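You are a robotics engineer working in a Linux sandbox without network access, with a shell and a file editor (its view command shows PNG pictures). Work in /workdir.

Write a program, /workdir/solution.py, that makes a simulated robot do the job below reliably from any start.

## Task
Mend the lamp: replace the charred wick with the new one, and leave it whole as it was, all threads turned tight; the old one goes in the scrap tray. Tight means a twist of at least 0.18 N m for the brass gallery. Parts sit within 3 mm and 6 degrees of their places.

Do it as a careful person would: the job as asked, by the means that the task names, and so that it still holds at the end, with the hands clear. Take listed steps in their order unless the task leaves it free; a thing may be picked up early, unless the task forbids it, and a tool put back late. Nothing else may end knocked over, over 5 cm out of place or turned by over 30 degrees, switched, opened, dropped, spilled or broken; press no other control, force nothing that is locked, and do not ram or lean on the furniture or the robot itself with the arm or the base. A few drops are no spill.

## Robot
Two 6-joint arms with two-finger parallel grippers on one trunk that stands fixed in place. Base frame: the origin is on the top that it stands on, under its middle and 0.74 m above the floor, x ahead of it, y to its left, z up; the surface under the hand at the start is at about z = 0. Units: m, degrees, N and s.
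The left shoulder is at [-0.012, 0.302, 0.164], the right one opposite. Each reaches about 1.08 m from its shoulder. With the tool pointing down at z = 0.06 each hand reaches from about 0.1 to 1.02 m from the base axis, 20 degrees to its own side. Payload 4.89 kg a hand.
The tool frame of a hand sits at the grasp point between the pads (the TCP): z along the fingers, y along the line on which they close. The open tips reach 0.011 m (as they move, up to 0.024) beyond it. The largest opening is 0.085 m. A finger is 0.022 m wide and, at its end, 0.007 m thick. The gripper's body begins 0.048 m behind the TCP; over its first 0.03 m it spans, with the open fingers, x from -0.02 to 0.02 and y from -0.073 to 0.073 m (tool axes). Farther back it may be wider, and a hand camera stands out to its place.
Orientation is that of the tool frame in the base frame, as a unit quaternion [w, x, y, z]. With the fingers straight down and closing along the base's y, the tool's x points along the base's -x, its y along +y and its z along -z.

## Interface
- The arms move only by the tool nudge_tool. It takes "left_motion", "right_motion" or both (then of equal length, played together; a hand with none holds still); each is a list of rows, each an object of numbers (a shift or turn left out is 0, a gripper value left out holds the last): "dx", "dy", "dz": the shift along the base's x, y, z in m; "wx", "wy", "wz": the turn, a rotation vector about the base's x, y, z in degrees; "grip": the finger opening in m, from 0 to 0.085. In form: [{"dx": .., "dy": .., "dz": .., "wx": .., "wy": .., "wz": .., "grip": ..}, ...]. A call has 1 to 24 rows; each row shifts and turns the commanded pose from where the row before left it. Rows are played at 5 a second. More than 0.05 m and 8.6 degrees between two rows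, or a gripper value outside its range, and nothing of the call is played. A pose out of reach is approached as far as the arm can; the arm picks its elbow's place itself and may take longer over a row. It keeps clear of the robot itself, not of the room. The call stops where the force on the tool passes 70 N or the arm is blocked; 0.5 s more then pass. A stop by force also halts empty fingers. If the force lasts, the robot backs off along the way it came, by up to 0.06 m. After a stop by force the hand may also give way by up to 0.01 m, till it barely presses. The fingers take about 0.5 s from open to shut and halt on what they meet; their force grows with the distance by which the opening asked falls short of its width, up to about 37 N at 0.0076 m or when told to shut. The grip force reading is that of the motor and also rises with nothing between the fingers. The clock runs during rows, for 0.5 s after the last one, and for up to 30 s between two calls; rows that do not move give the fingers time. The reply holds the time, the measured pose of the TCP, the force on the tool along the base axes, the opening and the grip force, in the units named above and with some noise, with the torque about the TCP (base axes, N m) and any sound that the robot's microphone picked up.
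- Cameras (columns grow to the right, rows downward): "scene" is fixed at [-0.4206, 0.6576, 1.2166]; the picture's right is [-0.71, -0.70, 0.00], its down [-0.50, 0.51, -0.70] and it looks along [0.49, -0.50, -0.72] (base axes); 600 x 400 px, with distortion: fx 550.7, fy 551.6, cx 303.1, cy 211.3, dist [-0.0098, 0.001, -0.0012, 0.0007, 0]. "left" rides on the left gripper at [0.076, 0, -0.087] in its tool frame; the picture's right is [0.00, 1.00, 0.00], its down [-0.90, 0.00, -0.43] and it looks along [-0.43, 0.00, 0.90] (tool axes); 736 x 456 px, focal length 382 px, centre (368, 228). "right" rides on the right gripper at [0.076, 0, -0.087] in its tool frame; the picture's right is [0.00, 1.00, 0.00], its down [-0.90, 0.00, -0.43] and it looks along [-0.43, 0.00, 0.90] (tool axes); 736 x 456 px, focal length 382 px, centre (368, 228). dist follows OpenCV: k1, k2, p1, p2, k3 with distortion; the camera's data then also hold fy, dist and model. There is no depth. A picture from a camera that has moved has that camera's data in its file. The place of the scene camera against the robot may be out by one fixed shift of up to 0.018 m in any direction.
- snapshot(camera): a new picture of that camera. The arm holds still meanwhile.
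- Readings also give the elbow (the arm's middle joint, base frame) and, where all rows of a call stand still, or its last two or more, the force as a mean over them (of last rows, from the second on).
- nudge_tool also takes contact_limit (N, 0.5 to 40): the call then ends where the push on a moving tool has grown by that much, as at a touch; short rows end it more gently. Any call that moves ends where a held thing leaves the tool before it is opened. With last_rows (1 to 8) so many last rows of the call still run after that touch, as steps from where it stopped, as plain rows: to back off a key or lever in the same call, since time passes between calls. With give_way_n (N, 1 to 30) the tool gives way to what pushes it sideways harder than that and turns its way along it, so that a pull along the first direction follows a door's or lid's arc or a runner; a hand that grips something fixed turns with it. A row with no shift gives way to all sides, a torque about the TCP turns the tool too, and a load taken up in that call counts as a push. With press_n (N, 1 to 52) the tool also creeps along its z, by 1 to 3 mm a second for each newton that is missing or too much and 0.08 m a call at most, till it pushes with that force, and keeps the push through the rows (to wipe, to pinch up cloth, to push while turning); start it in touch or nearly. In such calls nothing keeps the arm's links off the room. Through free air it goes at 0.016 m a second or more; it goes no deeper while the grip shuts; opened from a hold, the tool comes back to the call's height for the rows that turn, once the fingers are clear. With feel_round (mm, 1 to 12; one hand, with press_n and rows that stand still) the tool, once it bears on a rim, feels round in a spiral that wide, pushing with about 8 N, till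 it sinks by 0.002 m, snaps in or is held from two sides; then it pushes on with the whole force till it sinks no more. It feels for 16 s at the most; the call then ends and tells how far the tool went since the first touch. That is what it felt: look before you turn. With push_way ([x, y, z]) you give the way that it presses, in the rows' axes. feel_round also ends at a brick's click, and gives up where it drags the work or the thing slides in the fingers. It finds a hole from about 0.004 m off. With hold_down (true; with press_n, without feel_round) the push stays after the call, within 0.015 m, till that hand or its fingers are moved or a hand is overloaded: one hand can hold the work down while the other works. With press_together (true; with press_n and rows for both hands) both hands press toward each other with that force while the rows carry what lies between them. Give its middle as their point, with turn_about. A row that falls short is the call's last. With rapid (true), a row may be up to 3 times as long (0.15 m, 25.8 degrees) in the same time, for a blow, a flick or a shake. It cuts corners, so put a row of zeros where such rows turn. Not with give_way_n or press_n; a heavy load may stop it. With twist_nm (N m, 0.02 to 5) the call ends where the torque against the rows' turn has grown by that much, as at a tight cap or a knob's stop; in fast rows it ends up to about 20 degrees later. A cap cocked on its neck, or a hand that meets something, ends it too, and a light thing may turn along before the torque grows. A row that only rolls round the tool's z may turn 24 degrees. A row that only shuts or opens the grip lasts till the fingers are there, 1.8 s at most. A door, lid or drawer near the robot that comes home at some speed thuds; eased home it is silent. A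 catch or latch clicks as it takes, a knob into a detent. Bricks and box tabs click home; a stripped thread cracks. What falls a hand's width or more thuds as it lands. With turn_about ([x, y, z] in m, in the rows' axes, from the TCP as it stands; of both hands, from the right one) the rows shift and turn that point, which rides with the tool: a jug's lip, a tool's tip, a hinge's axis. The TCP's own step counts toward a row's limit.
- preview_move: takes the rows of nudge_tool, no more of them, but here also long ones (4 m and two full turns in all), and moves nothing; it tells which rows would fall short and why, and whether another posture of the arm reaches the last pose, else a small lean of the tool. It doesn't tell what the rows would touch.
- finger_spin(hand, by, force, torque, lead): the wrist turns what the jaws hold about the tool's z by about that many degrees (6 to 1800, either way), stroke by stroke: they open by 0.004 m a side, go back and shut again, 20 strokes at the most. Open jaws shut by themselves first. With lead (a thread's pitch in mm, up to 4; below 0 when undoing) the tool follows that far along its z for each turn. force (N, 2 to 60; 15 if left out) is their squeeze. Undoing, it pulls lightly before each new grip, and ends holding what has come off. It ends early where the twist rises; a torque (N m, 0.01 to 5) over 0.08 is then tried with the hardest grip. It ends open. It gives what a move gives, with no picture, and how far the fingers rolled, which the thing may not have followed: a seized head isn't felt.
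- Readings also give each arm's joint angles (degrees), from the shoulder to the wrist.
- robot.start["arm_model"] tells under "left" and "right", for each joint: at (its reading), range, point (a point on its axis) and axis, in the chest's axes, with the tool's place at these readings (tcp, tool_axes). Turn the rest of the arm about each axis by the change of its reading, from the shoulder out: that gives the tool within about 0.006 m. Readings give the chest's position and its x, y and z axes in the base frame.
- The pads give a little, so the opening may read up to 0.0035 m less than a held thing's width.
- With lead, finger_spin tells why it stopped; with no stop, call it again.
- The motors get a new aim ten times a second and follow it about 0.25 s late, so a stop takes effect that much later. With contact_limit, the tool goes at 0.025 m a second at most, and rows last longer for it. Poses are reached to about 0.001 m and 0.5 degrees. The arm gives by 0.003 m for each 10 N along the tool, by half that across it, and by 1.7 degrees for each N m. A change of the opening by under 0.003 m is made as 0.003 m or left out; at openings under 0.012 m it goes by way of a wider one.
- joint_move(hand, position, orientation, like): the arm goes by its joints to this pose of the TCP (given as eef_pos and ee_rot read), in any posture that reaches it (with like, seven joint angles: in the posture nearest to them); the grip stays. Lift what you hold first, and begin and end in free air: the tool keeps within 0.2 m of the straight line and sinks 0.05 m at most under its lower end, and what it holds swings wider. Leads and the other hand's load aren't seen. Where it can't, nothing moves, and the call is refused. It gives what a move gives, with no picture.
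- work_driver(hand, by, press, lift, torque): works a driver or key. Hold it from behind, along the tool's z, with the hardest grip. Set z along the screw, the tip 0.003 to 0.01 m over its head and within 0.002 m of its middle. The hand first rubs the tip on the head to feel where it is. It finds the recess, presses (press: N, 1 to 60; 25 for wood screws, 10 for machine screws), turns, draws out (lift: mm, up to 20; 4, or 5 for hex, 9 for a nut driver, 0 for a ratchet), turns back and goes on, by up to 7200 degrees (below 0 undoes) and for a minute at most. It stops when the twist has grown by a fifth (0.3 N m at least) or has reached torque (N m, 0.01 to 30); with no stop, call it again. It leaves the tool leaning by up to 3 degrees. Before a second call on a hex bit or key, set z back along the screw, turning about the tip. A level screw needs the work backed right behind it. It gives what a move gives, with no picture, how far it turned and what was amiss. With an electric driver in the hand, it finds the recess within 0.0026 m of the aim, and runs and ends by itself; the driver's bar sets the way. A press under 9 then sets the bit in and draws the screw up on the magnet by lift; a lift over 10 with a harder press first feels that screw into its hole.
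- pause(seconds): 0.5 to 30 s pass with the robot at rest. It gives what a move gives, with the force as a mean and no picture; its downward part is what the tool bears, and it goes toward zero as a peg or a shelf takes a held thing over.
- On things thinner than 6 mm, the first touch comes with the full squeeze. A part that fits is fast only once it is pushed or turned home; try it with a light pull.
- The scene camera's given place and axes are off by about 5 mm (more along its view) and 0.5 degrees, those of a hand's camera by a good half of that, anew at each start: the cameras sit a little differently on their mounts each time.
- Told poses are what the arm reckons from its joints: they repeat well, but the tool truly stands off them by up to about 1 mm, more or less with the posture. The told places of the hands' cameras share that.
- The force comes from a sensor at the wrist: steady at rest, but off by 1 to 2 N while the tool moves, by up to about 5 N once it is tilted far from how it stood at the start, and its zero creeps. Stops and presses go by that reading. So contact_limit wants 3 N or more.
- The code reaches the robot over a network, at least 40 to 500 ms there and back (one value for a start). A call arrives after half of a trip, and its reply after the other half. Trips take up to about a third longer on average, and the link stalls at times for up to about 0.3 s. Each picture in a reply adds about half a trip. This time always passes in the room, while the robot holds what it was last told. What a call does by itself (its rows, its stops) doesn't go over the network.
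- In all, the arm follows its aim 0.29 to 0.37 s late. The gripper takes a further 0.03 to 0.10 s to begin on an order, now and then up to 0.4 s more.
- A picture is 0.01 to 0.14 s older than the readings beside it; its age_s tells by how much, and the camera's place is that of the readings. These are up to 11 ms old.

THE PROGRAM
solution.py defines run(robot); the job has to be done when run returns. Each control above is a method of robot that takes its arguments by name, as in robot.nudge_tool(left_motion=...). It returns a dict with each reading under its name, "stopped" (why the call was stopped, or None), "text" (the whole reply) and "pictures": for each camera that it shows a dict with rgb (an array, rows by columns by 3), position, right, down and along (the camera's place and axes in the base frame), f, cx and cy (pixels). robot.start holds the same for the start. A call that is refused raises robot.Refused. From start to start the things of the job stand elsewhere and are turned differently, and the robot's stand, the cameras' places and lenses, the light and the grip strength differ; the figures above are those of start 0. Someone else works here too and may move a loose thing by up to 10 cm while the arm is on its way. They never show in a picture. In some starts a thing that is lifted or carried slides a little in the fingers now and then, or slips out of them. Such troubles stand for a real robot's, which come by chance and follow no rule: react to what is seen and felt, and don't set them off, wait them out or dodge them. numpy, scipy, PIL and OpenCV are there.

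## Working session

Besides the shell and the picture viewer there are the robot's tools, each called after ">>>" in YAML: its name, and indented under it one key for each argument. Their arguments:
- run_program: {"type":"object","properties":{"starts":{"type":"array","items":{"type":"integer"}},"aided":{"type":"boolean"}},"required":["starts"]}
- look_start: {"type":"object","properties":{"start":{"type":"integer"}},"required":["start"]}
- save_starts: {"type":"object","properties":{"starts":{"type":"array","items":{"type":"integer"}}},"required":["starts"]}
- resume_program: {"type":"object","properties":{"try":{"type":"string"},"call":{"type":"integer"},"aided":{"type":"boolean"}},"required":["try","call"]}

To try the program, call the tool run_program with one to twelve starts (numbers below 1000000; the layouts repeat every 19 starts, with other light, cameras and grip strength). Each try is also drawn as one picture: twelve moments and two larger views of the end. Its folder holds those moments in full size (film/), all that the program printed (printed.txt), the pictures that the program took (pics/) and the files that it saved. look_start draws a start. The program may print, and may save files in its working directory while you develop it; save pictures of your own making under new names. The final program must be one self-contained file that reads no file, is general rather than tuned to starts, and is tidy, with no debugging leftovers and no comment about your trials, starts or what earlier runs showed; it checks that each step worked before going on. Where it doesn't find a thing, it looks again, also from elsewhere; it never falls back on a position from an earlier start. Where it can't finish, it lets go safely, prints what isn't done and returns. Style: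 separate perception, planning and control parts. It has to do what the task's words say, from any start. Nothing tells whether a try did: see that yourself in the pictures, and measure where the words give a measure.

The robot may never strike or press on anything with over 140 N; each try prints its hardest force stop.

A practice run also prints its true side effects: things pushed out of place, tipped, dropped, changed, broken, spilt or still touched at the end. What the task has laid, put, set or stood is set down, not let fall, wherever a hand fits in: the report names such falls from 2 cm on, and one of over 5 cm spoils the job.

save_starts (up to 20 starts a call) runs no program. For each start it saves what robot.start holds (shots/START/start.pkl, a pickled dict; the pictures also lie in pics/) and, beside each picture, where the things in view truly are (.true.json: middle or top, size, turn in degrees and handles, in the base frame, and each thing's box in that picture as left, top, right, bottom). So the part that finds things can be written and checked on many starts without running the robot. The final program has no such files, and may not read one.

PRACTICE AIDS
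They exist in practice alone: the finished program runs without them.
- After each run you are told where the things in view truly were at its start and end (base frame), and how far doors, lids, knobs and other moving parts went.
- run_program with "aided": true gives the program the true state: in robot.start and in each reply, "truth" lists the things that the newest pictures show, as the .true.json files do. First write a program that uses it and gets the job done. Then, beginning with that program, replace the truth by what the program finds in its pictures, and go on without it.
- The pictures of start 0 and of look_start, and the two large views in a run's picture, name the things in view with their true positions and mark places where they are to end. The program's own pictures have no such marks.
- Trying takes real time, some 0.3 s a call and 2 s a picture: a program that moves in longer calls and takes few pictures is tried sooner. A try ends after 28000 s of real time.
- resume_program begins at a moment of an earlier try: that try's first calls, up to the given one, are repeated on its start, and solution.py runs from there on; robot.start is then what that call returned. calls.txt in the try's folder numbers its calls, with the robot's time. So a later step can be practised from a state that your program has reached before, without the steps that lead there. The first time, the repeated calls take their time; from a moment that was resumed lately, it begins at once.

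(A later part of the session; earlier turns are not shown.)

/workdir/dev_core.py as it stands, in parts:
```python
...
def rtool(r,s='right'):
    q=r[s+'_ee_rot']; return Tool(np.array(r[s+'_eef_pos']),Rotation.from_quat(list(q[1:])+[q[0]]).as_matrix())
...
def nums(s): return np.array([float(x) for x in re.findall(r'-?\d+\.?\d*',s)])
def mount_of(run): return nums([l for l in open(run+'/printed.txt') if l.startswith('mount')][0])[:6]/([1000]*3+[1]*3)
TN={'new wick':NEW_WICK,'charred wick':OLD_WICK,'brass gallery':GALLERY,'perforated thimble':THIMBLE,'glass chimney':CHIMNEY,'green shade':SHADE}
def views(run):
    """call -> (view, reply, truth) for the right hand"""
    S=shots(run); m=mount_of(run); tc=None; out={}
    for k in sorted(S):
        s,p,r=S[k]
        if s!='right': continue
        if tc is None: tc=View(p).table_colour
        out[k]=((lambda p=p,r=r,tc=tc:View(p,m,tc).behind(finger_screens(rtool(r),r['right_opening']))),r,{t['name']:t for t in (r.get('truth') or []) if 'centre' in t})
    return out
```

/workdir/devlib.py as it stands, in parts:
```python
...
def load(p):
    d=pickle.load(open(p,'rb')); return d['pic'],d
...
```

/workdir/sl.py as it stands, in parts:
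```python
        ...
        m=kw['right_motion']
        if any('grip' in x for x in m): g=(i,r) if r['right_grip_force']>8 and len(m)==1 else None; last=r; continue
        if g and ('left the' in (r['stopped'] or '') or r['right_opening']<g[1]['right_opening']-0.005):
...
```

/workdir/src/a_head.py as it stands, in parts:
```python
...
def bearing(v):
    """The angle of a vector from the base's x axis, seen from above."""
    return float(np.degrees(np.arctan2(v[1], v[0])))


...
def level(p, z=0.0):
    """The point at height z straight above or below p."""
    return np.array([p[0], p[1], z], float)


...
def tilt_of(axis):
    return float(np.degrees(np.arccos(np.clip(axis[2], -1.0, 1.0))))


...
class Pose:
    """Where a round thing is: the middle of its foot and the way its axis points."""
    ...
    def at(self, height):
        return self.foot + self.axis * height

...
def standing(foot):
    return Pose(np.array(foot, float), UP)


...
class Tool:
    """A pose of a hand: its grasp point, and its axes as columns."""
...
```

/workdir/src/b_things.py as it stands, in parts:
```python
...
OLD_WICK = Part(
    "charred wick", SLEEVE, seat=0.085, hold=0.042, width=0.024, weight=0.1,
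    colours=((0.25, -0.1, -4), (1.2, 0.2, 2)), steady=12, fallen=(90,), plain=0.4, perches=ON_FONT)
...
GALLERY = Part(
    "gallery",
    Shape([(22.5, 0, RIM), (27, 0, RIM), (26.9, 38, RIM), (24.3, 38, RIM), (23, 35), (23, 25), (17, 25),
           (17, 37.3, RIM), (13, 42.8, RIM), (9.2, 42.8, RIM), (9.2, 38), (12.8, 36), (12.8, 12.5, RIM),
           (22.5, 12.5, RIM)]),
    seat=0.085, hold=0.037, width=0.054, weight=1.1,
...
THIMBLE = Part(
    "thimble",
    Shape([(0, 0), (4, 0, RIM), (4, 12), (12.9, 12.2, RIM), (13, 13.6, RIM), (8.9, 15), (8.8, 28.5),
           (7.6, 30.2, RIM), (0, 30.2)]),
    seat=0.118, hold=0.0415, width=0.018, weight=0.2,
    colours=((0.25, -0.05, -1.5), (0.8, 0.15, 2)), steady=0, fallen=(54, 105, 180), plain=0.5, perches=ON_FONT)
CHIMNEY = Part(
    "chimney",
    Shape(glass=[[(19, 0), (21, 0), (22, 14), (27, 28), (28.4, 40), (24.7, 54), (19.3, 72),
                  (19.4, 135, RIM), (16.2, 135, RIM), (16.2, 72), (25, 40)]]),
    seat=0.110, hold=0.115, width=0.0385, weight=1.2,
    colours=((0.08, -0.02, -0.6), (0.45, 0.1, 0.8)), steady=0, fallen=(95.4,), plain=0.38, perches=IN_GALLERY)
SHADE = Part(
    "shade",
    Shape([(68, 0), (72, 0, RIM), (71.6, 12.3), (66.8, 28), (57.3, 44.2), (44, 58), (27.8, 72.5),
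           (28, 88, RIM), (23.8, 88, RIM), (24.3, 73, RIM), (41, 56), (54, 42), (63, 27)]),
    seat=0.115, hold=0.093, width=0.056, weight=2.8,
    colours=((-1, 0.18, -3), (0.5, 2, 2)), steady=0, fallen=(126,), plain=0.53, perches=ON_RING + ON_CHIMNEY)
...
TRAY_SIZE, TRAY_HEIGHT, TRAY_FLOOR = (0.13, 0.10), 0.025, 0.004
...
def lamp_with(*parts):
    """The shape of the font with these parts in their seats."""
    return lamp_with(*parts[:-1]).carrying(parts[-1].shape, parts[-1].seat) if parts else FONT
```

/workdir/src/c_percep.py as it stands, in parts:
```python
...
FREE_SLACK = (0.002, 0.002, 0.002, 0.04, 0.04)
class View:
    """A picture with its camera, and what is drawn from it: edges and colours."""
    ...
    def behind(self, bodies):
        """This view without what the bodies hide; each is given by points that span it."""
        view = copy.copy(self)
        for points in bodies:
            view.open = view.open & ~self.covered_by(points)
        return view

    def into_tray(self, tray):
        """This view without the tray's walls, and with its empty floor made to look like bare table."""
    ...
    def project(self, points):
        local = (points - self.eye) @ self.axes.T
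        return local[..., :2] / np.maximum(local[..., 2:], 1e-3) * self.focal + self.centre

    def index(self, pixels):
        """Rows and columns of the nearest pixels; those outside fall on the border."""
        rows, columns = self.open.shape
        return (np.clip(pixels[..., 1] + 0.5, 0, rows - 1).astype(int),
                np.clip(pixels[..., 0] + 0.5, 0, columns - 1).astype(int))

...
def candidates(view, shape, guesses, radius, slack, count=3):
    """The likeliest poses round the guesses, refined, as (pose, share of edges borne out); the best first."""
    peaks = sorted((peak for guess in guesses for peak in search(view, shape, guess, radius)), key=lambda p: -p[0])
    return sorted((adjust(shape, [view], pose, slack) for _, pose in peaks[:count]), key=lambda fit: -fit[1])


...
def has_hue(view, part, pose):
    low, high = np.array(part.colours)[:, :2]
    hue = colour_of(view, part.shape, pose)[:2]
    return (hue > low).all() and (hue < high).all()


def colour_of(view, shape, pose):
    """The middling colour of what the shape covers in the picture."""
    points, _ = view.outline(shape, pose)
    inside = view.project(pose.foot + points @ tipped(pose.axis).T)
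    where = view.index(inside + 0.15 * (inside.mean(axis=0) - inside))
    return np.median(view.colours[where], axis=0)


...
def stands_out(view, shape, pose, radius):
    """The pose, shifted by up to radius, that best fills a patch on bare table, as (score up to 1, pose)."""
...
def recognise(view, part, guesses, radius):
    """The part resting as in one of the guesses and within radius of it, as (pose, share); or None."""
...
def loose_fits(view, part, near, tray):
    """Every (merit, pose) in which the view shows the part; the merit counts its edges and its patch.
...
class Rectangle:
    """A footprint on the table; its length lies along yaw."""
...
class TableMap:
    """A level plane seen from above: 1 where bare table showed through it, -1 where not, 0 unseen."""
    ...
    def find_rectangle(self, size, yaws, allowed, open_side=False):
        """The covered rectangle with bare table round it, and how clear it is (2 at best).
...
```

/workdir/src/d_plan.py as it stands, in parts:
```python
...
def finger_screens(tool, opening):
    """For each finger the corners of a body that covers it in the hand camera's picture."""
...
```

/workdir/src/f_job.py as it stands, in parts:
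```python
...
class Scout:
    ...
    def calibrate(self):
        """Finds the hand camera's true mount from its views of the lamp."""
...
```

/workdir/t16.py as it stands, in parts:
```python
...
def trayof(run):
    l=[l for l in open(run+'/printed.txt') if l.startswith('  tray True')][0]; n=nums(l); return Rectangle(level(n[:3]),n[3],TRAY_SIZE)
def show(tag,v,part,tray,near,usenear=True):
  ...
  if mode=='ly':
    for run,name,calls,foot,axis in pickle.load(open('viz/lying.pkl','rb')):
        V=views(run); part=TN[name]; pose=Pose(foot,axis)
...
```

>>> run_program:
  starts: [246,247,248,249,250,251,252,253,254,255,256,257]

```text
start 246: the program ran to its end; ended at 643 s after 380 calls; force stops 0; side effects: none; picture: runs/054_start246/film.png
truly, at the start (base frame, m): new wick middle [0.14, 0.224, 0.018], turned 83.0 degrees; perforated thimble middle [0.15, 0.1, 0.133], turned -90.0 degrees; glass chimney middle [0.15, 0.1, 0.178], turned -90.0 degrees; green shade middle [0.15, 0.1, 0.159], turned -90.0 degrees; brass gallery middle [0.15, 0.1, 0.107], turned -90.0 degrees; scrap tray top [0.242, -0.18, 0.004], turned -121.0 degrees; leaflet middle [0.423, 0.358, 0.133], turned -93.0 degrees
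truly, at the end (base frame, m): new wick middle [0.149, 0.099, 0.103], turned -71.0 degrees; glass chimney middle [0.149, 0.1, 0.178], turned -89.0 degrees; green shade middle [0.149, 0.1, 0.159], turned -94.0 degrees; brass gallery middle [0.149, 0.099, 0.107], turned -55.0 degrees; charred wick middle [0.24, -0.179, 0.022], turned 100.0 degrees; scrap tray top [0.242, -0.18, 0.004], turned -121.0 degrees; scrap tray middle [0.242, -0.18, 0.013], turned -121.0 degrees
The lamp is mended, its gallery tight at 0.31 N m; the charred wick is in the tray.

start 247: the program ran to its end; ended at 637 s after 381 calls; force stops 0; side effects: none; picture: runs/054_start247/film.png
truly, at the start (base frame, m): new wick middle [0.015, 0.099, 0.018], turned -57.0 degrees; glass chimney middle [0.15, -0.05, 0.178], turned -90.0 degrees; green shade middle [0.15, -0.05, 0.159], turned -90.0 degrees; scrap tray top [0.273, -0.262, 0.004], turned -114.0 degrees; leaflet middle [0.395, 0.311, 0.133], turned -73.0 degrees
truly, at the end (base frame, m): glass chimney middle [0.15, -0.051, 0.178], turned -90.0 degrees; green shade middle [0.15, -0.051, 0.159], turned -90.0 degrees; charred wick middle [0.275, -0.26, 0.022], turned 110.0 degrees; scrap tray top [0.273, -0.262, 0.004], turned -114.0 degrees; scrap tray middle [0.273, -0.262, 0.013], turned -114.0 degrees; oil lamp font middle [0.15, -0.051, 0.065], turned -90.0 degrees
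The lamp is mended, its gallery tight at 0.29 N m; the charred wick is in the tray.

start 248: the program ran to its end; ended at 681 s after 355 calls; force stops 0; side effects: none; picture: runs/054_start248/film.png
truly, at the start (base frame, m): new wick middle [0.269, 0.144, 0.018], turned 140.0 degrees; glass chimney middle [0.15, 0.0, 0.178], turned -90.0 degrees; green shade middle [0.15, 0.0, 0.159], turned -90.0 degrees; scrap tray top [0.264, -0.187, 0.004], turned -120.0 degrees; leaflet middle [0.444, 0.34, 0.133], turned -96.0 degrees
truly, at the end (base frame, m): new wick middle [0.148, 0.0, 0.103], turned -87.0 degrees; glass chimney middle [0.148, -0.001, 0.178], turned -89.0 degrees; green shade middle [0.148, 0.0, 0.159], turned -89.0 degrees; charred wick middle [0.264, -0.184, 0.022], turned 106.0 degrees; scrap tray top [0.264, -0.187, 0.004], turned -120.0 degrees; scrap tray middle [0.264, -0.187, 0.013], turned -120.0 degrees
The lamp is mended, its gallery tight at 0.31 N m; the charred wick is in the tray.

start 249: the program ran to its end; ended at 942 s after 544 calls; force stops 0; side effects: none; picture: runs/054_start249/film.png
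truly, at the start (base frame, m): new wick middle [0.224, 0.214, 0.018], turned 58.0 degrees; glass chimney middle [0.15, 0.1, 0.178], turned -90.0 degrees; green shade middle [0.15, 0.1, 0.159], turned -90.0 degrees; scrap tray top [0.278, -0.103, 0.004], turned -94.0 degrees; leaflet middle [0.406, 0.441, 0.133], turned -89.0 degrees
truly, at the end (base frame, m): new wick middle [0.149, 0.1, 0.103], turned -27.0 degrees; glass chimney middle [0.149, 0.1, 0.178], turned -90.0 degrees; green shade middle [0.149, 0.1, 0.159], turned -90.0 degrees; charred wick middle [0.275, -0.105, 0.022], turned 144.0 degrees; scrap tray top [0.278, -0.103, 0.004], turned -94.0 degrees; scrap tray middle [0.278, -0.103, 0.013], turned -94.0 degrees
Setback: the fingers did not shut on the thimble.
Setback: the thimble's place is not certain.
Setback: the thimble's place is not certain.
Setback: the thimble's place is not certain.
The lamp is mended, its gallery tight at 0.30 N m; the charred wick is in the tray.

start 250: the program ran to its end; ended at 629 s after 402 calls; force stops 0; side effects: none; picture: runs/054_start250/film.png
truly, at the start (base frame, m): new wick middle [0.203, 0.273, 0.018], turned 72.0 degrees; glass chimney middle [0.15, 0.1, 0.178], turned -90.0 degrees; green shade middle [0.15, 0.1, 0.159], turned -90.0 degrees; scrap tray top [0.09, -0.191, 0.004], turned -80.0 degrees; leaflet middle [0.411, 0.447, 0.133], turned -93.0 degrees; oil lamp font middle [0.15, 0.1, 0.065], turned -90.0 degrees
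truly, at the end (base frame, m): new wick middle [0.148, 0.102, 0.103], turned -180.0 degrees; glass chimney middle [0.149, 0.102, 0.178], turned -89.0 degrees; green shade middle [0.149, 0.102, 0.159], turned -90.0 degrees; charred wick middle [0.085, -0.159, 0.022], turned 56.0 degrees; scrap tray top [0.09, -0.191, 0.004], turned -80.0 degrees
The lamp is mended, its gallery tight at 0.33 N m; the charred wick is in the tray.

start 251: the program ran to its end; ended at 627 s after 367 calls; force stops 0; side effects: none; picture: runs/054_start251/film.png
truly, at the start (base frame, m): new wick middle [0.171, 0.035, 0.018], turned 132.0 degrees; glass chimney middle [0.15, -0.1, 0.178], turned -90.0 degrees; green shade middle [0.15, -0.1, 0.159], turned -90.0 degrees; brass gallery middle [0.15, -0.1, 0.107], turned -90.0 degrees; scrap tray top [0.255, -0.281, 0.004], turned -89.0 degrees; leaflet middle [0.469, 0.125, 0.133], turned -98.0 degrees
truly, at the end (base frame, m): new wick middle [0.149, -0.102, 0.103], turned -27.0 degrees; glass chimney middle [0.149, -0.102, 0.178], turned -90.0 degrees; green shade middle [0.149, -0.102, 0.159], turned -90.0 degrees; charred wick middle [0.254, -0.256, 0.022], turned -109.0 degrees; scrap tray top [0.255, -0.281, 0.004], turned -89.0 degrees; scrap tray middle [0.255, -0.281, 0.013], turned -89.0 degrees; oil lamp font middle [0.149, -0.102, 0.065], turned -90.0 degrees
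The lamp is mended, its gallery tight at 0.31 N m; the charred wick is in the tray.

start 252: the program ran to its end; ended at 647 s after 373 calls; force stops 0; side effects: none; picture: runs/054_start252/film.png
truly, at the start (base frame, m): new wick middle [0.196, 0.252, 0.018], turned 129.0 degrees; perforated thimble middle [0.15, 0.0, 0.133], turned -90.0 degrees; glass chimney middle [0.15, 0.0, 0.178], turned -90.0 degrees; green shade middle [0.15, 0.0, 0.159], turned -90.0 degrees; brass gallery middle [0.15, 0.0, 0.107], turned -90.0 degrees; scrap tray top [0.272, -0.298, 0.004], turned -127.0 degrees; leaflet middle [0.416, 0.206, 0.133], turned -93.0 degrees
truly, at the end (base frame, m): new wick middle [0.149, 0.0, 0.103], turned 172.0 degrees; perforated thimble middle [0.149, 0.0, 0.133], turned -90.0 degrees; glass chimney middle [0.149, 0.0, 0.178], turned -90.0 degrees; green shade middle [0.148, 0.0, 0.159], turned -89.0 degrees; brass gallery middle [0.149, 0.0, 0.107], turned 3.0 degrees; charred wick middle [0.269, -0.301, 0.022], turned 106.0 degrees; scrap tray top [0.272, -0.298, 0.004], turned -127.0 degrees; scrap tray middle [0.272, -0.298, 0.013], turned -127.0 degrees
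Setback: the fingers did not shut on the gallery.
The lamp is mended, its gallery tight at 0.27 N m; the charred wick is in the tray.

start 253: the program ran to its end; ended at 713 s after 393 calls; force stops 0; side effects: none; picture: runs/054_start253/film.png
truly, at the start (base frame, m): new wick middle [0.153, 0.235, 0.018], turned 46.0 degrees; glass chimney middle [0.15, 0.1, 0.178], turned -90.0 degrees; green shade middle [0.15, 0.1, 0.159], turned -90.0 degrees; brass gallery middle [0.15, 0.1, 0.107], turned -90.0 degrees; scrap tray top [0.144, -0.212, 0.004], turned -62.0 degrees; leaflet middle [0.439, 0.424, 0.133], turned -93.0 degrees
truly, at the end (base frame, m): new wick middle [0.148, 0.1, 0.103], turned -104.0 degrees; glass chimney middle [0.149, 0.1, 0.178], turned -90.0 degrees; green shade middle [0.149, 0.1, 0.159], turned -90.0 degrees; brass gallery middle [0.148, 0.099, 0.107], turned -53.0 degrees; charred wick middle [0.132, -0.189, 0.022], turned -90.0 degrees; scrap tray top [0.144, -0.212, 0.004], turned -62.0 degrees
The lamp is mended, its gallery tight at 0.28 N m; the charred wick is in the tray.

start 254: the program ran to its end; ended at 584 s after 365 calls; force stops 0; side effects: none; picture: runs/054_start254/film.png
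truly, at the start (base frame, m): new wick middle [0.153, 0.267, 0.018], turned 34.0 degrees; glass chimney middle [0.15, 0.0, 0.178], turned -90.0 degrees; green shade middle [0.15, 0.0, 0.159], turned -90.0 degrees; scrap tray top [0.266, -0.283, 0.004], turned -114.0 degrees; leaflet middle [0.412, 0.207, 0.133], turned -86.0 degrees
truly, at the end (base frame, m): new wick middle [0.15, 0.001, 0.103], turned 73.0 degrees; glass chimney middle [0.15, 0.002, 0.178], turned -86.0 degrees; green shade middle [0.15, 0.002, 0.159], turned -90.0 degrees; charred wick middle [0.264, -0.285, 0.022], turned 122.0 degrees; scrap tray top [0.266, -0.283, 0.004], turned -114.0 degrees; scrap tray middle [0.266, -0.283, 0.013], turned -114.0 degrees
The lamp is mended, its gallery tight at 0.28 N m; the charred wick is in the tray.

start 255: the program ran to its end; ended at 877 s after 485 calls; force stops 0; side effects: none; picture: runs/054_start255/film.png
truly, at the start (base frame, m): new wick middle [0.011, 0.145, 0.018], turned -67.0 degrees; glass chimney middle [0.15, 0.1, 0.178], turned -90.0 degrees; green shade middle [0.15, 0.1, 0.159], turned -90.0 degrees; brass gallery middle [0.15, 0.1, 0.107], turned -90.0 degrees; scrap tray top [0.347, -0.128, 0.004], turned -124.0 degrees; leaflet middle [0.425, 0.288, 0.133], turned -74.0 degrees; oil lamp font middle [0.15, 0.1, 0.065], turned -90.0 degrees; scrap tray middle [0.347, -0.128, 0.013], turned -124.0 degrees
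truly, at the end (base frame, m): glass chimney middle [0.149, 0.098, 0.178], turned -90.0 degrees; green shade middle [0.148, 0.098, 0.159], turned -90.0 degrees; brass gallery middle [0.149, 0.098, 0.107], turned 77.0 degrees; charred wick middle [0.345, -0.129, 0.022], turned -81.0 degrees; scrap tray top [0.347, -0.128, 0.004], turned -124.0 degrees; scrap tray middle [0.347, -0.128, 0.013], turned -124.0 degrees
Setback: the fingers did not shut on the thimble.
Setback: the thimble slipped out of the fingers.
Setback: the fingers did not shut on the thimble.
The lamp is mended, its gallery tight at 0.33 N m; the charred wick is in the tray.

start 256: the program ran to its end; ended at 829 s after 480 calls; force stops 0; side effects: none; picture: runs/054_start256/film.png
truly, at the start (base frame, m): new wick middle [0.195, 0.208, 0.018], turned 125.0 degrees; glass chimney middle [0.15, 0.0, 0.178], turned -90.0 degrees; green shade middle [0.15, 0.0, 0.159], turned -90.0 degrees; scrap tray top [0.116, -0.18, 0.004], turned -89.0 degrees; leaflet middle [0.373, 0.333, 0.133], turned -104.0 degrees
truly, at the end (base frame, m): new wick middle [0.151, 0.002, 0.103], turned -103.0 degrees; glass chimney middle [0.152, 0.002, 0.178], turned -90.0 degrees; green shade middle [0.152, 0.003, 0.159], turned -90.0 degrees; charred wick middle [0.114, -0.18, 0.022], turned 152.0 degrees; scrap tray top [0.116, -0.18, 0.004], turned -89.0 degrees
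Setback: the hand cannot get there.
The lamp is mended, its gallery tight at 0.31 N m; the charred wick is in the tray.

start 257: the program ran to its end; ended at 631 s after 352 calls; force stops 0; side effects: none; picture: runs/054_start257/film.png
truly, at the start (base frame, m): new wick middle [0.333, 0.124, 0.018], turned 114.0 degrees; glass chimney middle [0.15, 0.0, 0.178], turned -90.0 degrees; green shade middle [0.15, 0.0, 0.159], turned -90.0 degrees; scrap tray top [0.261, -0.172, 0.004], turned -106.0 degrees; leaflet middle [0.47, 0.313, 0.133], turned -88.0 degrees; scrap tray middle [0.261, -0.172, 0.013], turned -106.0 degrees
truly, at the end (base frame, m): new wick middle [0.149, 0.0, 0.103], turned -128.0 degrees; glass chimney middle [0.149, -0.001, 0.178], turned -89.0 degrees; green shade middle [0.15, 0.0, 0.159], turned -90.0 degrees; charred wick middle [0.259, -0.176, 0.022], turned 151.0 degrees; scrap tray top [0.261, -0.172, 0.004], turned -106.0 degrees; scrap tray middle [0.261, -0.172, 0.013], turned -106.0 degrees
The lamp is mended, its gallery tight at 0.29 N m; the charred wick is in the tray.
```

```bash
cd /workdir; cp solution.py sol_054.py; cat endstate.py; ls runs/054_start249 runs/054_start249/pics | head -20; ls runs/054_start249/pics | wc -l
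```

```text
import pickle,sys,re,glob
import numpy as np
for run in sys.argv[1:]:
    s,log=pickle.load(open(run+'/log.pkl','rb')); first={}; last={}
    for r in [s]+[l[2] for l in log]:
        for t in r.get('truth') or []:
            if 'centre' in t: first.setdefault(t['name'],t); last[t['name']]=t
    for n in last: print('%-20s'%n,first[n]['centre'],first[n]['yaw'],'->',last[n]['centre'],last[n]['yaw'],last[n]['tilt'],last[n]['foot_top_z'])
runs/054_start249:
calls.txt
film
film.png
pics
printed.txt
solution.py

runs/054_start249/pics:
000_left.json
000_left.png
000_right.json
000_right.png
000_scene.json
000_scene.png
002_right.json
002_right.png
005_left.json
005_left.png
009_left.json
198
```

```bash
cd /workdir; ls runs/054_start249/pics | grep png | tail -n +4 | tr '\n' ' '; python -c "
import json;d=json.load(open('runs/054_start249/pics/002_right.json'));print(d.keys())"; cat devlib.py | head -20
```

```text
002_right.png 005_left.png 009_left.png 012_left.png 015_right.png 017_right.png 025_right.png 032_right.png 034_right.png 037_right.png 039_right.png 042_right.png 044_right.png 047_right.png 055_right.png 071_right.png 078_right.png 086_right.png 098_right.png 105_right.png 110_right.png 122_right.png 129_right.png 135_right.png 170_right.png 177_right.png 182_right.png 193_right.png 197_right.png 204_right.png 211_right.png 213_right.png 224_right.png 233_right.png 239_right.png 241_right.png 252_right.png 306_right.png 311_right.png 313_right.png 322_right.png 328_right.png 330_right.png 335_right.png 337_right.png 342_right.png 344_right.png 350_right.png 352_right.png 360_right.png 362_right.png 367_right.png 369_right.png 374_right.png 380_right.png 382_right.png 388_right.png 390_right.png 398_right.png 400_right.png 405_right.png 407_right.png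 412_right.png 414_right.png 419_right.png 421_right.png 427_right.png 429_right.png 435_right.png 441_right.png 443_right.png 454_right.png 460_right.png 465_right.png 467_right.png 478_right.png 484_right.png 489_right.png 491_right.png 502_right.png 505_right.png 511_right.png 514_right.png 520_right.png 529_right.png 534_right.png 536_right.png 547_right.png 556_right.png 562_right.png 564_right.png 575_right.png 579_right.png 589_right.png 593_right.png 595_right.png dict_keys(['position', 'right', 'down', 'along', 'f', 'cx', 'cy', 'age_s'])
import numpy as np, cv2, json, pickle
def proj(cam,P):
    P=np.atleast_2d(P)-np.array(cam['position'])
    x=P@np.array(cam['right']); y=P@np.array(cam['down']); z=P@np.array(cam['along'])
    x=x/z;y=y/z
    if 'dist' in cam:
        k1,k2,p1,p2,k3=cam['dist']; r2=x*x+y*y; s=1+k1*r2+k2*r2*r2+k3*r2**3
        x,y=x*s+2*p1*x*y+p2*(r2+2*x*x), y*s+p1*(r2+2*y*y)+2*p2*x*y
    return np.c_[cam['cx']+cam['f']*x, cam['cy']+cam.get('fy',cam['f'])*y]
def start(i): return pickle.load(open(f'/workdir/shots/{i}/start.pkl','rb'))
def truth(i): return json.load(open(f'/workdir/shots/{i}/pics/000_scene.true.json'))['things']
def load(p):
    d=pickle.load(open(p,'rb')); return d['pic'],d
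def side_rect(cam,c,rr=0.09,z0=-0.01,z1=0.26,s=4000):
    d=np.array(c[:2])-cam['position'][:2]; d/=np.linalg.norm(d); u=np.array([d[1],-d[0],0])
    U,Z=np.meshgrid(np.arange(-rr,rr,1/s),np.arange(z1,z0,-1/s))
    P=np.array([c[0],c[1],0])+U[...,None]*u+Z[...,None]*np.array([0,0,1])
    px=proj(cam,P.reshape(-1,3)).reshape(*U.shape,2).astype(np.float32)
    im=cv2.remap(np.ascontiguousarray(cam['rgb'][:,:,::-1]),px[...,0]-.5,px[...,1]-.5,cv2.INTER_CUBIC)
    im=(255*(im/255.)**0.7).astype(np.uint8)
```

```bash
cd /workdir; cat > mont.py <<'EOF'
import sys,cv2,numpy as np
run=sys.argv[1]; ks=sys.argv[2:]
ims=[]
for k in ks:
    im=cv2.imread(f'runs/{run}/pics/{int(k):03d}_right.png'); im=cv2.resize(im,None,fx=0.62,fy=0.62,interpolation=cv2.INTER_AREA)
    cv2.putText(im,k,(5,20),0,0.7,(0,255,255),2); ims.append(im)
while len(ims)%3: ims.append(0*ims[0])
cv2.imwrite('viz/a.png',np.vstack([np.hstack(ims[i:i+3]) for i in range(0,len(ims),3)]))
EOF
python mont.py 054_start249 311 313 322 328 330 335 337 342 344 441 443 454
```

```text
(no output)
```

View /workdir/viz/a.png

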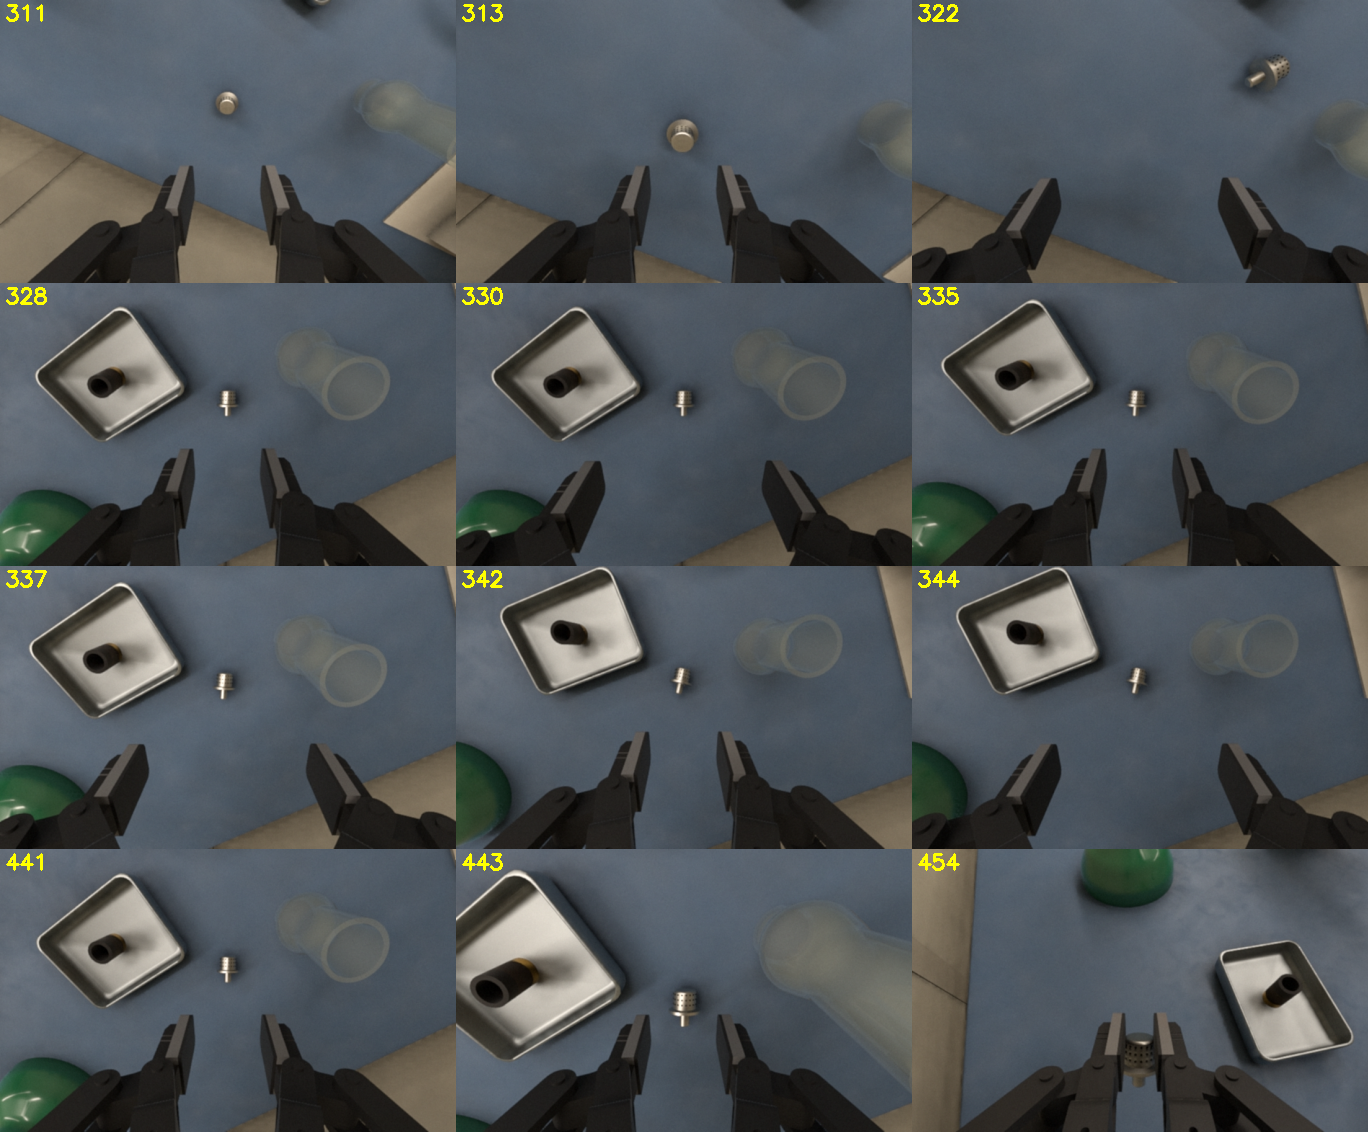

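```bash
cd /workdir; cat > cl.py <<'EOF'
from dev_core import *
def pic(run,k):
    p=json.load(open(f'runs/{run}/pics/{k:03d}_right.json')); p['rgb']=cv2.imread(f'runs/{run}/pics/{k:03d}_right.png')[:,:,::-1].copy(); return p
def tool_of(p):
    C=np.array([[0,1,0],[-0.903,0,-0.43],[-0.43,0,0.903]]); M=np.array([p['right'],p['down'],p['along']]); R=M.T@C
    return Tool(np.array(p['position'])-R@[0.076,0,-0.087],R)
class Run:
    def __init__(s,run,lamp):
        s.run=run; s.ks=sorted(int(os.path.basename(f).split('_')[0]) for f in glob.glob(f'runs/{run}/pics/*_right.png'))[1:]
        s.tc=View(pic(run,s.ks[0])).table_colour; s.m=np.zeros(6)
        ks=[k for k in s.ks if np.linalg.norm(tool_of(pic(run,k)).position[:2]-lamp[:2])<0.02][1:8]
        s.m,s.lamp,q=calibrate([s.view(k) for k in ks],lamp_with(OLD_WICK,GALLERY,THIMBLE,CHIMNEY,SHADE),standing(lamp)); print(ks,q,s.m)
    def view(s,k,op=0.085):
        p=pic(s.run,k); return View(p,s.m,s.tc).behind(finger_screens(tool_of(p),op))
EOF
cat > t32.py <<'EOF'
from cl import *
R=Run('054_start249',np.array([0.15,0.1,0])); tray=Rectangle(np.array([0.278,-0.103,0]),-4,TRAY_SIZE)
t,_=TableMap([R.view(328)],TRAY_HEIGHT).find_rectangle(TRAY_SIZE,range(0,180,4),True); print(t); tray=t
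S=lambda p:'%s t%.0f y%.0f'%(p.at(0.015)*1000,tilt_of(p.axis),bearing(p.axis))
ks=[k for k in R.ks if 322<=k<=443]; known=None
for k in ks[:13]+ks[-3:]:
    v=R.view(k,0.038 if k in (328,335,342,350,360,367,441,443) else 0.085)
    if known:
        vi=v.into_tray(tray); c=candidates(vi,THIMBLE.shape,[known],0.012,FREE_SLACK)
        print(k,'check',' | '.join('%s q%.2f so%.2f hue%d'%(S(p),q,stands_out(vi,THIMBLE.shape,p,0.0)[0],has_hue(vi,THIMBLE,p)) for p,q in c[:1]),colour_of(vi,THIMBLE.shape,c[0][0]))
    F=sorted(loose_fits(v,THIMBLE,tool_of(pic(R.run,k)).position,tray),key=lambda f:-f[0]); F=[f for f in F if abs(f[1].foot[0]-0.38)<0.05]
    print(k,'   find',' | '.join('%s m%.2f'%(S(p),m) for m,p in F[:3]))
    if F and k not in (328,335,342,350,360,367,441,443): known=F[0][1]
EOF
python t32.py
```

```text
[32, 34, 37, 39, 42, 44, 47] 0.6049826474962816 [ 0.    0.   -0.   -0.09 -0.14 -0.07]
Rectangle(middle=array([ 0.28, -0.1 ,  0.  ]), yaw=84, size=(0.13, 0.1))
322    find [371.15 -18.22  12.15] t106 y145 m1.05
328 check [374.59 -15.13  12.15] t106 y145 q0.40 so0.51 hue1 [ 0.3   0.01 -0.35]
328    find [373.6  -15.24  12.15] t105 y148 m1.02
330 check [371.71 -18.36  12.23] t106 y145 q0.37 so0.85 hue1 [ 0.33  0.02 -0.47]
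330    find [373.59 -15.29  12.13] t105 y148 m0.98 | [373.89 -15.29  12.18] t54 y152 m0.97
335 check [373.82 -15.08  12.16] t105 y148 q0.39 so0.57 hue1 [ 0.33  0.01 -0.44]
335    find [373.53 -14.86  12.21] t54 y156 m0.97
337 check [373.82 -15.33  12.  ] t105 y148 q0.45 so0.60 hue1 [ 0.31  0.02 -0.28]
337    find [373.67 -15.    12.24] t54 y156 m0.96
342 check [372.22 -12.38  12.3 ] t54 y156 q0.33 so0.45 hue0 [ 0.14  0.01 -0.61]
342    find [371.24 -18.09  12.19] t105 y144 m1.21
344 check [381.   -15.68  12.38] t54 y156 q0.31 so0.21 hue0 [ 0.04  0.01 -0.45]
344    find [371.25 -18.08  12.21] t105 y144 m1.17
350 check [374.44 -15.02  12.12] t105 y144 q0.41 so0.55 hue1 [ 0.27  0.01 -0.24]
350    find [371.75 -18.14  11.97] t105 y144 m1.21
352 check [372.77 -17.3   12.18] t106 y144 q0.34 so0.84 hue1 [ 0.31  0.02 -0.27]
352    find [373.41 -15.5   12.33] t54 y144 m0.98
360 check [383.41 -14.8   12.25] t54 y144 q0.29 so0.08 hue0 [ 0.03  0.   -0.39]
360    find 
362 check [376.91 -10.15  12.31] t54 y144 q0.35 so0.07 hue0 [ 0.04  0.01 -0.39]
362    find [366.18 -16.24  15.2 ] t180 y0 m1.00
367 check [364.87 -21.81  14.89] t180 y-79 q0.30 so0.41 hue1 [ 0.26  0.02 -0.35]
367    find 
369 check [365.41 -21.65  15.25] t180 y-90 q0.31 so0.44 hue1 [ 0.3   0.02 -0.53]
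369    find 
435 check [376.99  -5.01  15.24] t180 y90 q0.34 so-0.05 hue0 [ 0.08  0.   -0.45]
435    find [371.64 -18.27  12.35] t105 y144 m1.22 | [371.78 -18.59  12.1 ] t54 y128 m1.09
441 check [371.49 -18.44  12.21] t105 y144 q0.35 so0.86 hue1 [ 0.34  0.02 -0.36]
441    find [373.89 -16.24  12.38] t105 y144 m1.06 | [372.15 -15.72  11.91] t54 y140 m0.96
443 check [371.73 -13.19  12.47] t105 y144 q0.42 so0.42 hue0 [ 0.14  0.02 -0.59]
443    find [370.77 -17.13  11.95] t106 y145 m1.08
```

```bash
cd /workdir; cat > t33.py <<'EOF'
from dev_core import *
cases=[]
for run in sorted(glob.glob('runs/0[3-5]*')):
    if not os.path.exists(run+'/log.pkl') or 'EVENT ' not in open(run+'/printed.txt').read(): continue
    try: V=views(run)
    except Exception as e: continue
    per={}
    for k,(mk,r,T) in V.items():
        tool=rtool(r)
        for n,t in T.items():
            if n in TN and t['tilt']>30 and t['centre'][2]<0.03 and r['right_grip_force']<3 and 0.04<np.linalg.norm(tool.position-t['centre'])<0.26:
                per.setdefault((n,tuple(np.round(t['centre'][:2],2))),[]).append((k,t))
    L=[l for l in open(run+'/printed.txt') if l.startswith('  tray True')]
    for (n,_),l in per.items():
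        for k,t in l[:3]:
            x=nums(L[0].split('middle')[1]); tr_=[u for r in [V[k][2]] for m,u in r.items() if m=='scrap tray']
            v=V[k][0](); px=v.project(np.array(t['centre']))
            if not v.open[v.index(px)]: continue
            cases.append((run,k,n,t,v.rgb,dict(position=v.told_eye,right=v.told_axes[0],down=v.told_axes[1],along=v.told_axes[2],f=v.focal,cx=v.centre[0]+.5,cy=v.centre[1]+.5),v.mount,v.table_colour,rtool(V[k][1]).position,rtool(V[k][1]).rotation,V[k][1]['right_opening'],x[:4]))
pickle.dump(cases,open('lying.pkl','wb'))
import collections; print(len(cases),collections.Counter((c[2],round(c[3]['tilt']/10)*10) for c in cases))
EOF
time python t33.py
```

```text
163 Counter({('perforated thimble', 110): 66, ('perforated thimble', 50): 39, ('perforated thimble', 180): 25, ('brass gallery', 90): 14, ('charred wick', 90): 6, ('new wick', 90): 5, ('glass chimney', 100): 5, ('brass gallery', 180): 3})
real	1m7.972s
user	1m1.677s
sys	0m3.474s
```

```bash
cd /workdir; cat > t34.py <<'EOF'
from dev_core import *
import dev_core, collections
cases=pickle.load(open('lying.pkl','rb'))
def mk(c):
    run,k,n,t,rgb,cam,m,tc,p,R,op,x=c
    return View({**cam,'rgb':rgb},m,tc).behind(finger_screens(Tool(p,R),op)),Rectangle(x[:3],x[3],TRAY_SIZE)
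rng=np.random.default_rng(0); res=collections.defaultdict(list); out=[]
for i,c in enumerate(cases):
    if i%2!=int(sys.argv[1]): continue
    n,t=c[2:4]; part=TN[n]; v,tray=mk(c); C=np.array(t['centre']); h=part.shape.height/2
    F=[f for f in loose_fits(v,part,None,tray) if np.linalg.norm(f[1].at(h)-C)<0.04]
    e=tl=e2=None
    if F:
        p=max(F,key=lambda f:f[0])[1]; e=1000*np.linalg.norm((p.at(h)-C)[:2]); tl=abs(tilt_of(p.axis)-t['tilt'])
        good=[q for _,q in sorted(F,key=lambda f:-f[0]) if abs(tilt_of(q.axis)-t['tilt'])<10]
        if good:
            g=good[0]; kn=Pose(g.foot+level(C-g.at(h))+level(rng.normal(0,0.002,3)),g.axis)
            r=recognise(v.into_tray(tray),part,[kn],0.012)
            e2=-1 if r is None else 1000*np.linalg.norm((([x for x in r if isinstance(x,Pose)][0]).at(h)-C)[:2])
    out.append((i,n,round(t['tilt']/10)*10,e,tl,e2))
pickle.dump(out,open(f'/tmp/o{sys.argv[1]}.pkl','wb'))
EOF
cat > t35.py <<'EOF'
import pickle,collections,numpy as np
o=pickle.load(open('/tmp/o0.pkl','rb'))+pickle.load(open('/tmp/o1.pkl','rb')); G=collections.defaultdict(list)
for r in o: G[r[1:3]].append(r)
for k,l in sorted(G.items()):
    f=[r for r in l if r[3] is not None]; c=[r[5] for r in l if r[5] is not None]
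    print('%-28s n %2d | none %2d wrong tilt %2d off>2.5 %2d | check n %2d rejected %2d off>2.5 %2d'%(k,len(l),len(l)-len(f),sum(r[4]>10 for r in f),sum(r[3]>2.5 and r[4]<=10 for r in f),len(c),sum(x<0 for x in c),sum(x>2.5 for x in c)))
EOF
cat > ly.sh <<'EOF'
export OMP_NUM_THREADS=1 OPENBLAS_NUM_THREADS=1; python t34.py 0 & python t34.py 1; wait; python t35.py
EOF
time bash ly.sh
```

```text
('brass gallery', 90)        n 14 | none  1 wrong tilt  0 off>2.5  3 | check n 13 rejected  0 off>2.5  3
('brass gallery', 180)       n  3 | none  0 wrong tilt  0 off>2.5  0 | check n  3 rejected  0 off>2.5  0
('charred wick', 90)         n  6 | none  0 wrong tilt  0 off>2.5  0 | check n  6 rejected  0 off>2.5  0
('glass chimney', 100)       n  5 | none  1 wrong tilt  0 off>2.5  0 | check n  4 rejected  0 off>2.5  0
('new wick', 90)             n  5 | none  2 wrong tilt  0 off>2.5  0 | check n  3 rejected  0 off>2.5  0
('perforated thimble', 50)   n 39 | none  3 wrong tilt  0 off>2.5  0 | check n 36 rejected  0 off>2.5  0
('perforated thimble', 110)  n 66 | none 11 wrong tilt  6 off>2.5  1 | check n 51 rejected  3 off>2.5  1
('perforated thimble', 180)  n 25 | none  4 wrong tilt  2 off>2.5  0 | check n 20 rejected  0 off>2.5  0
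real	1m5.549s
user	2m8.567s
sys	0m0.831s
```

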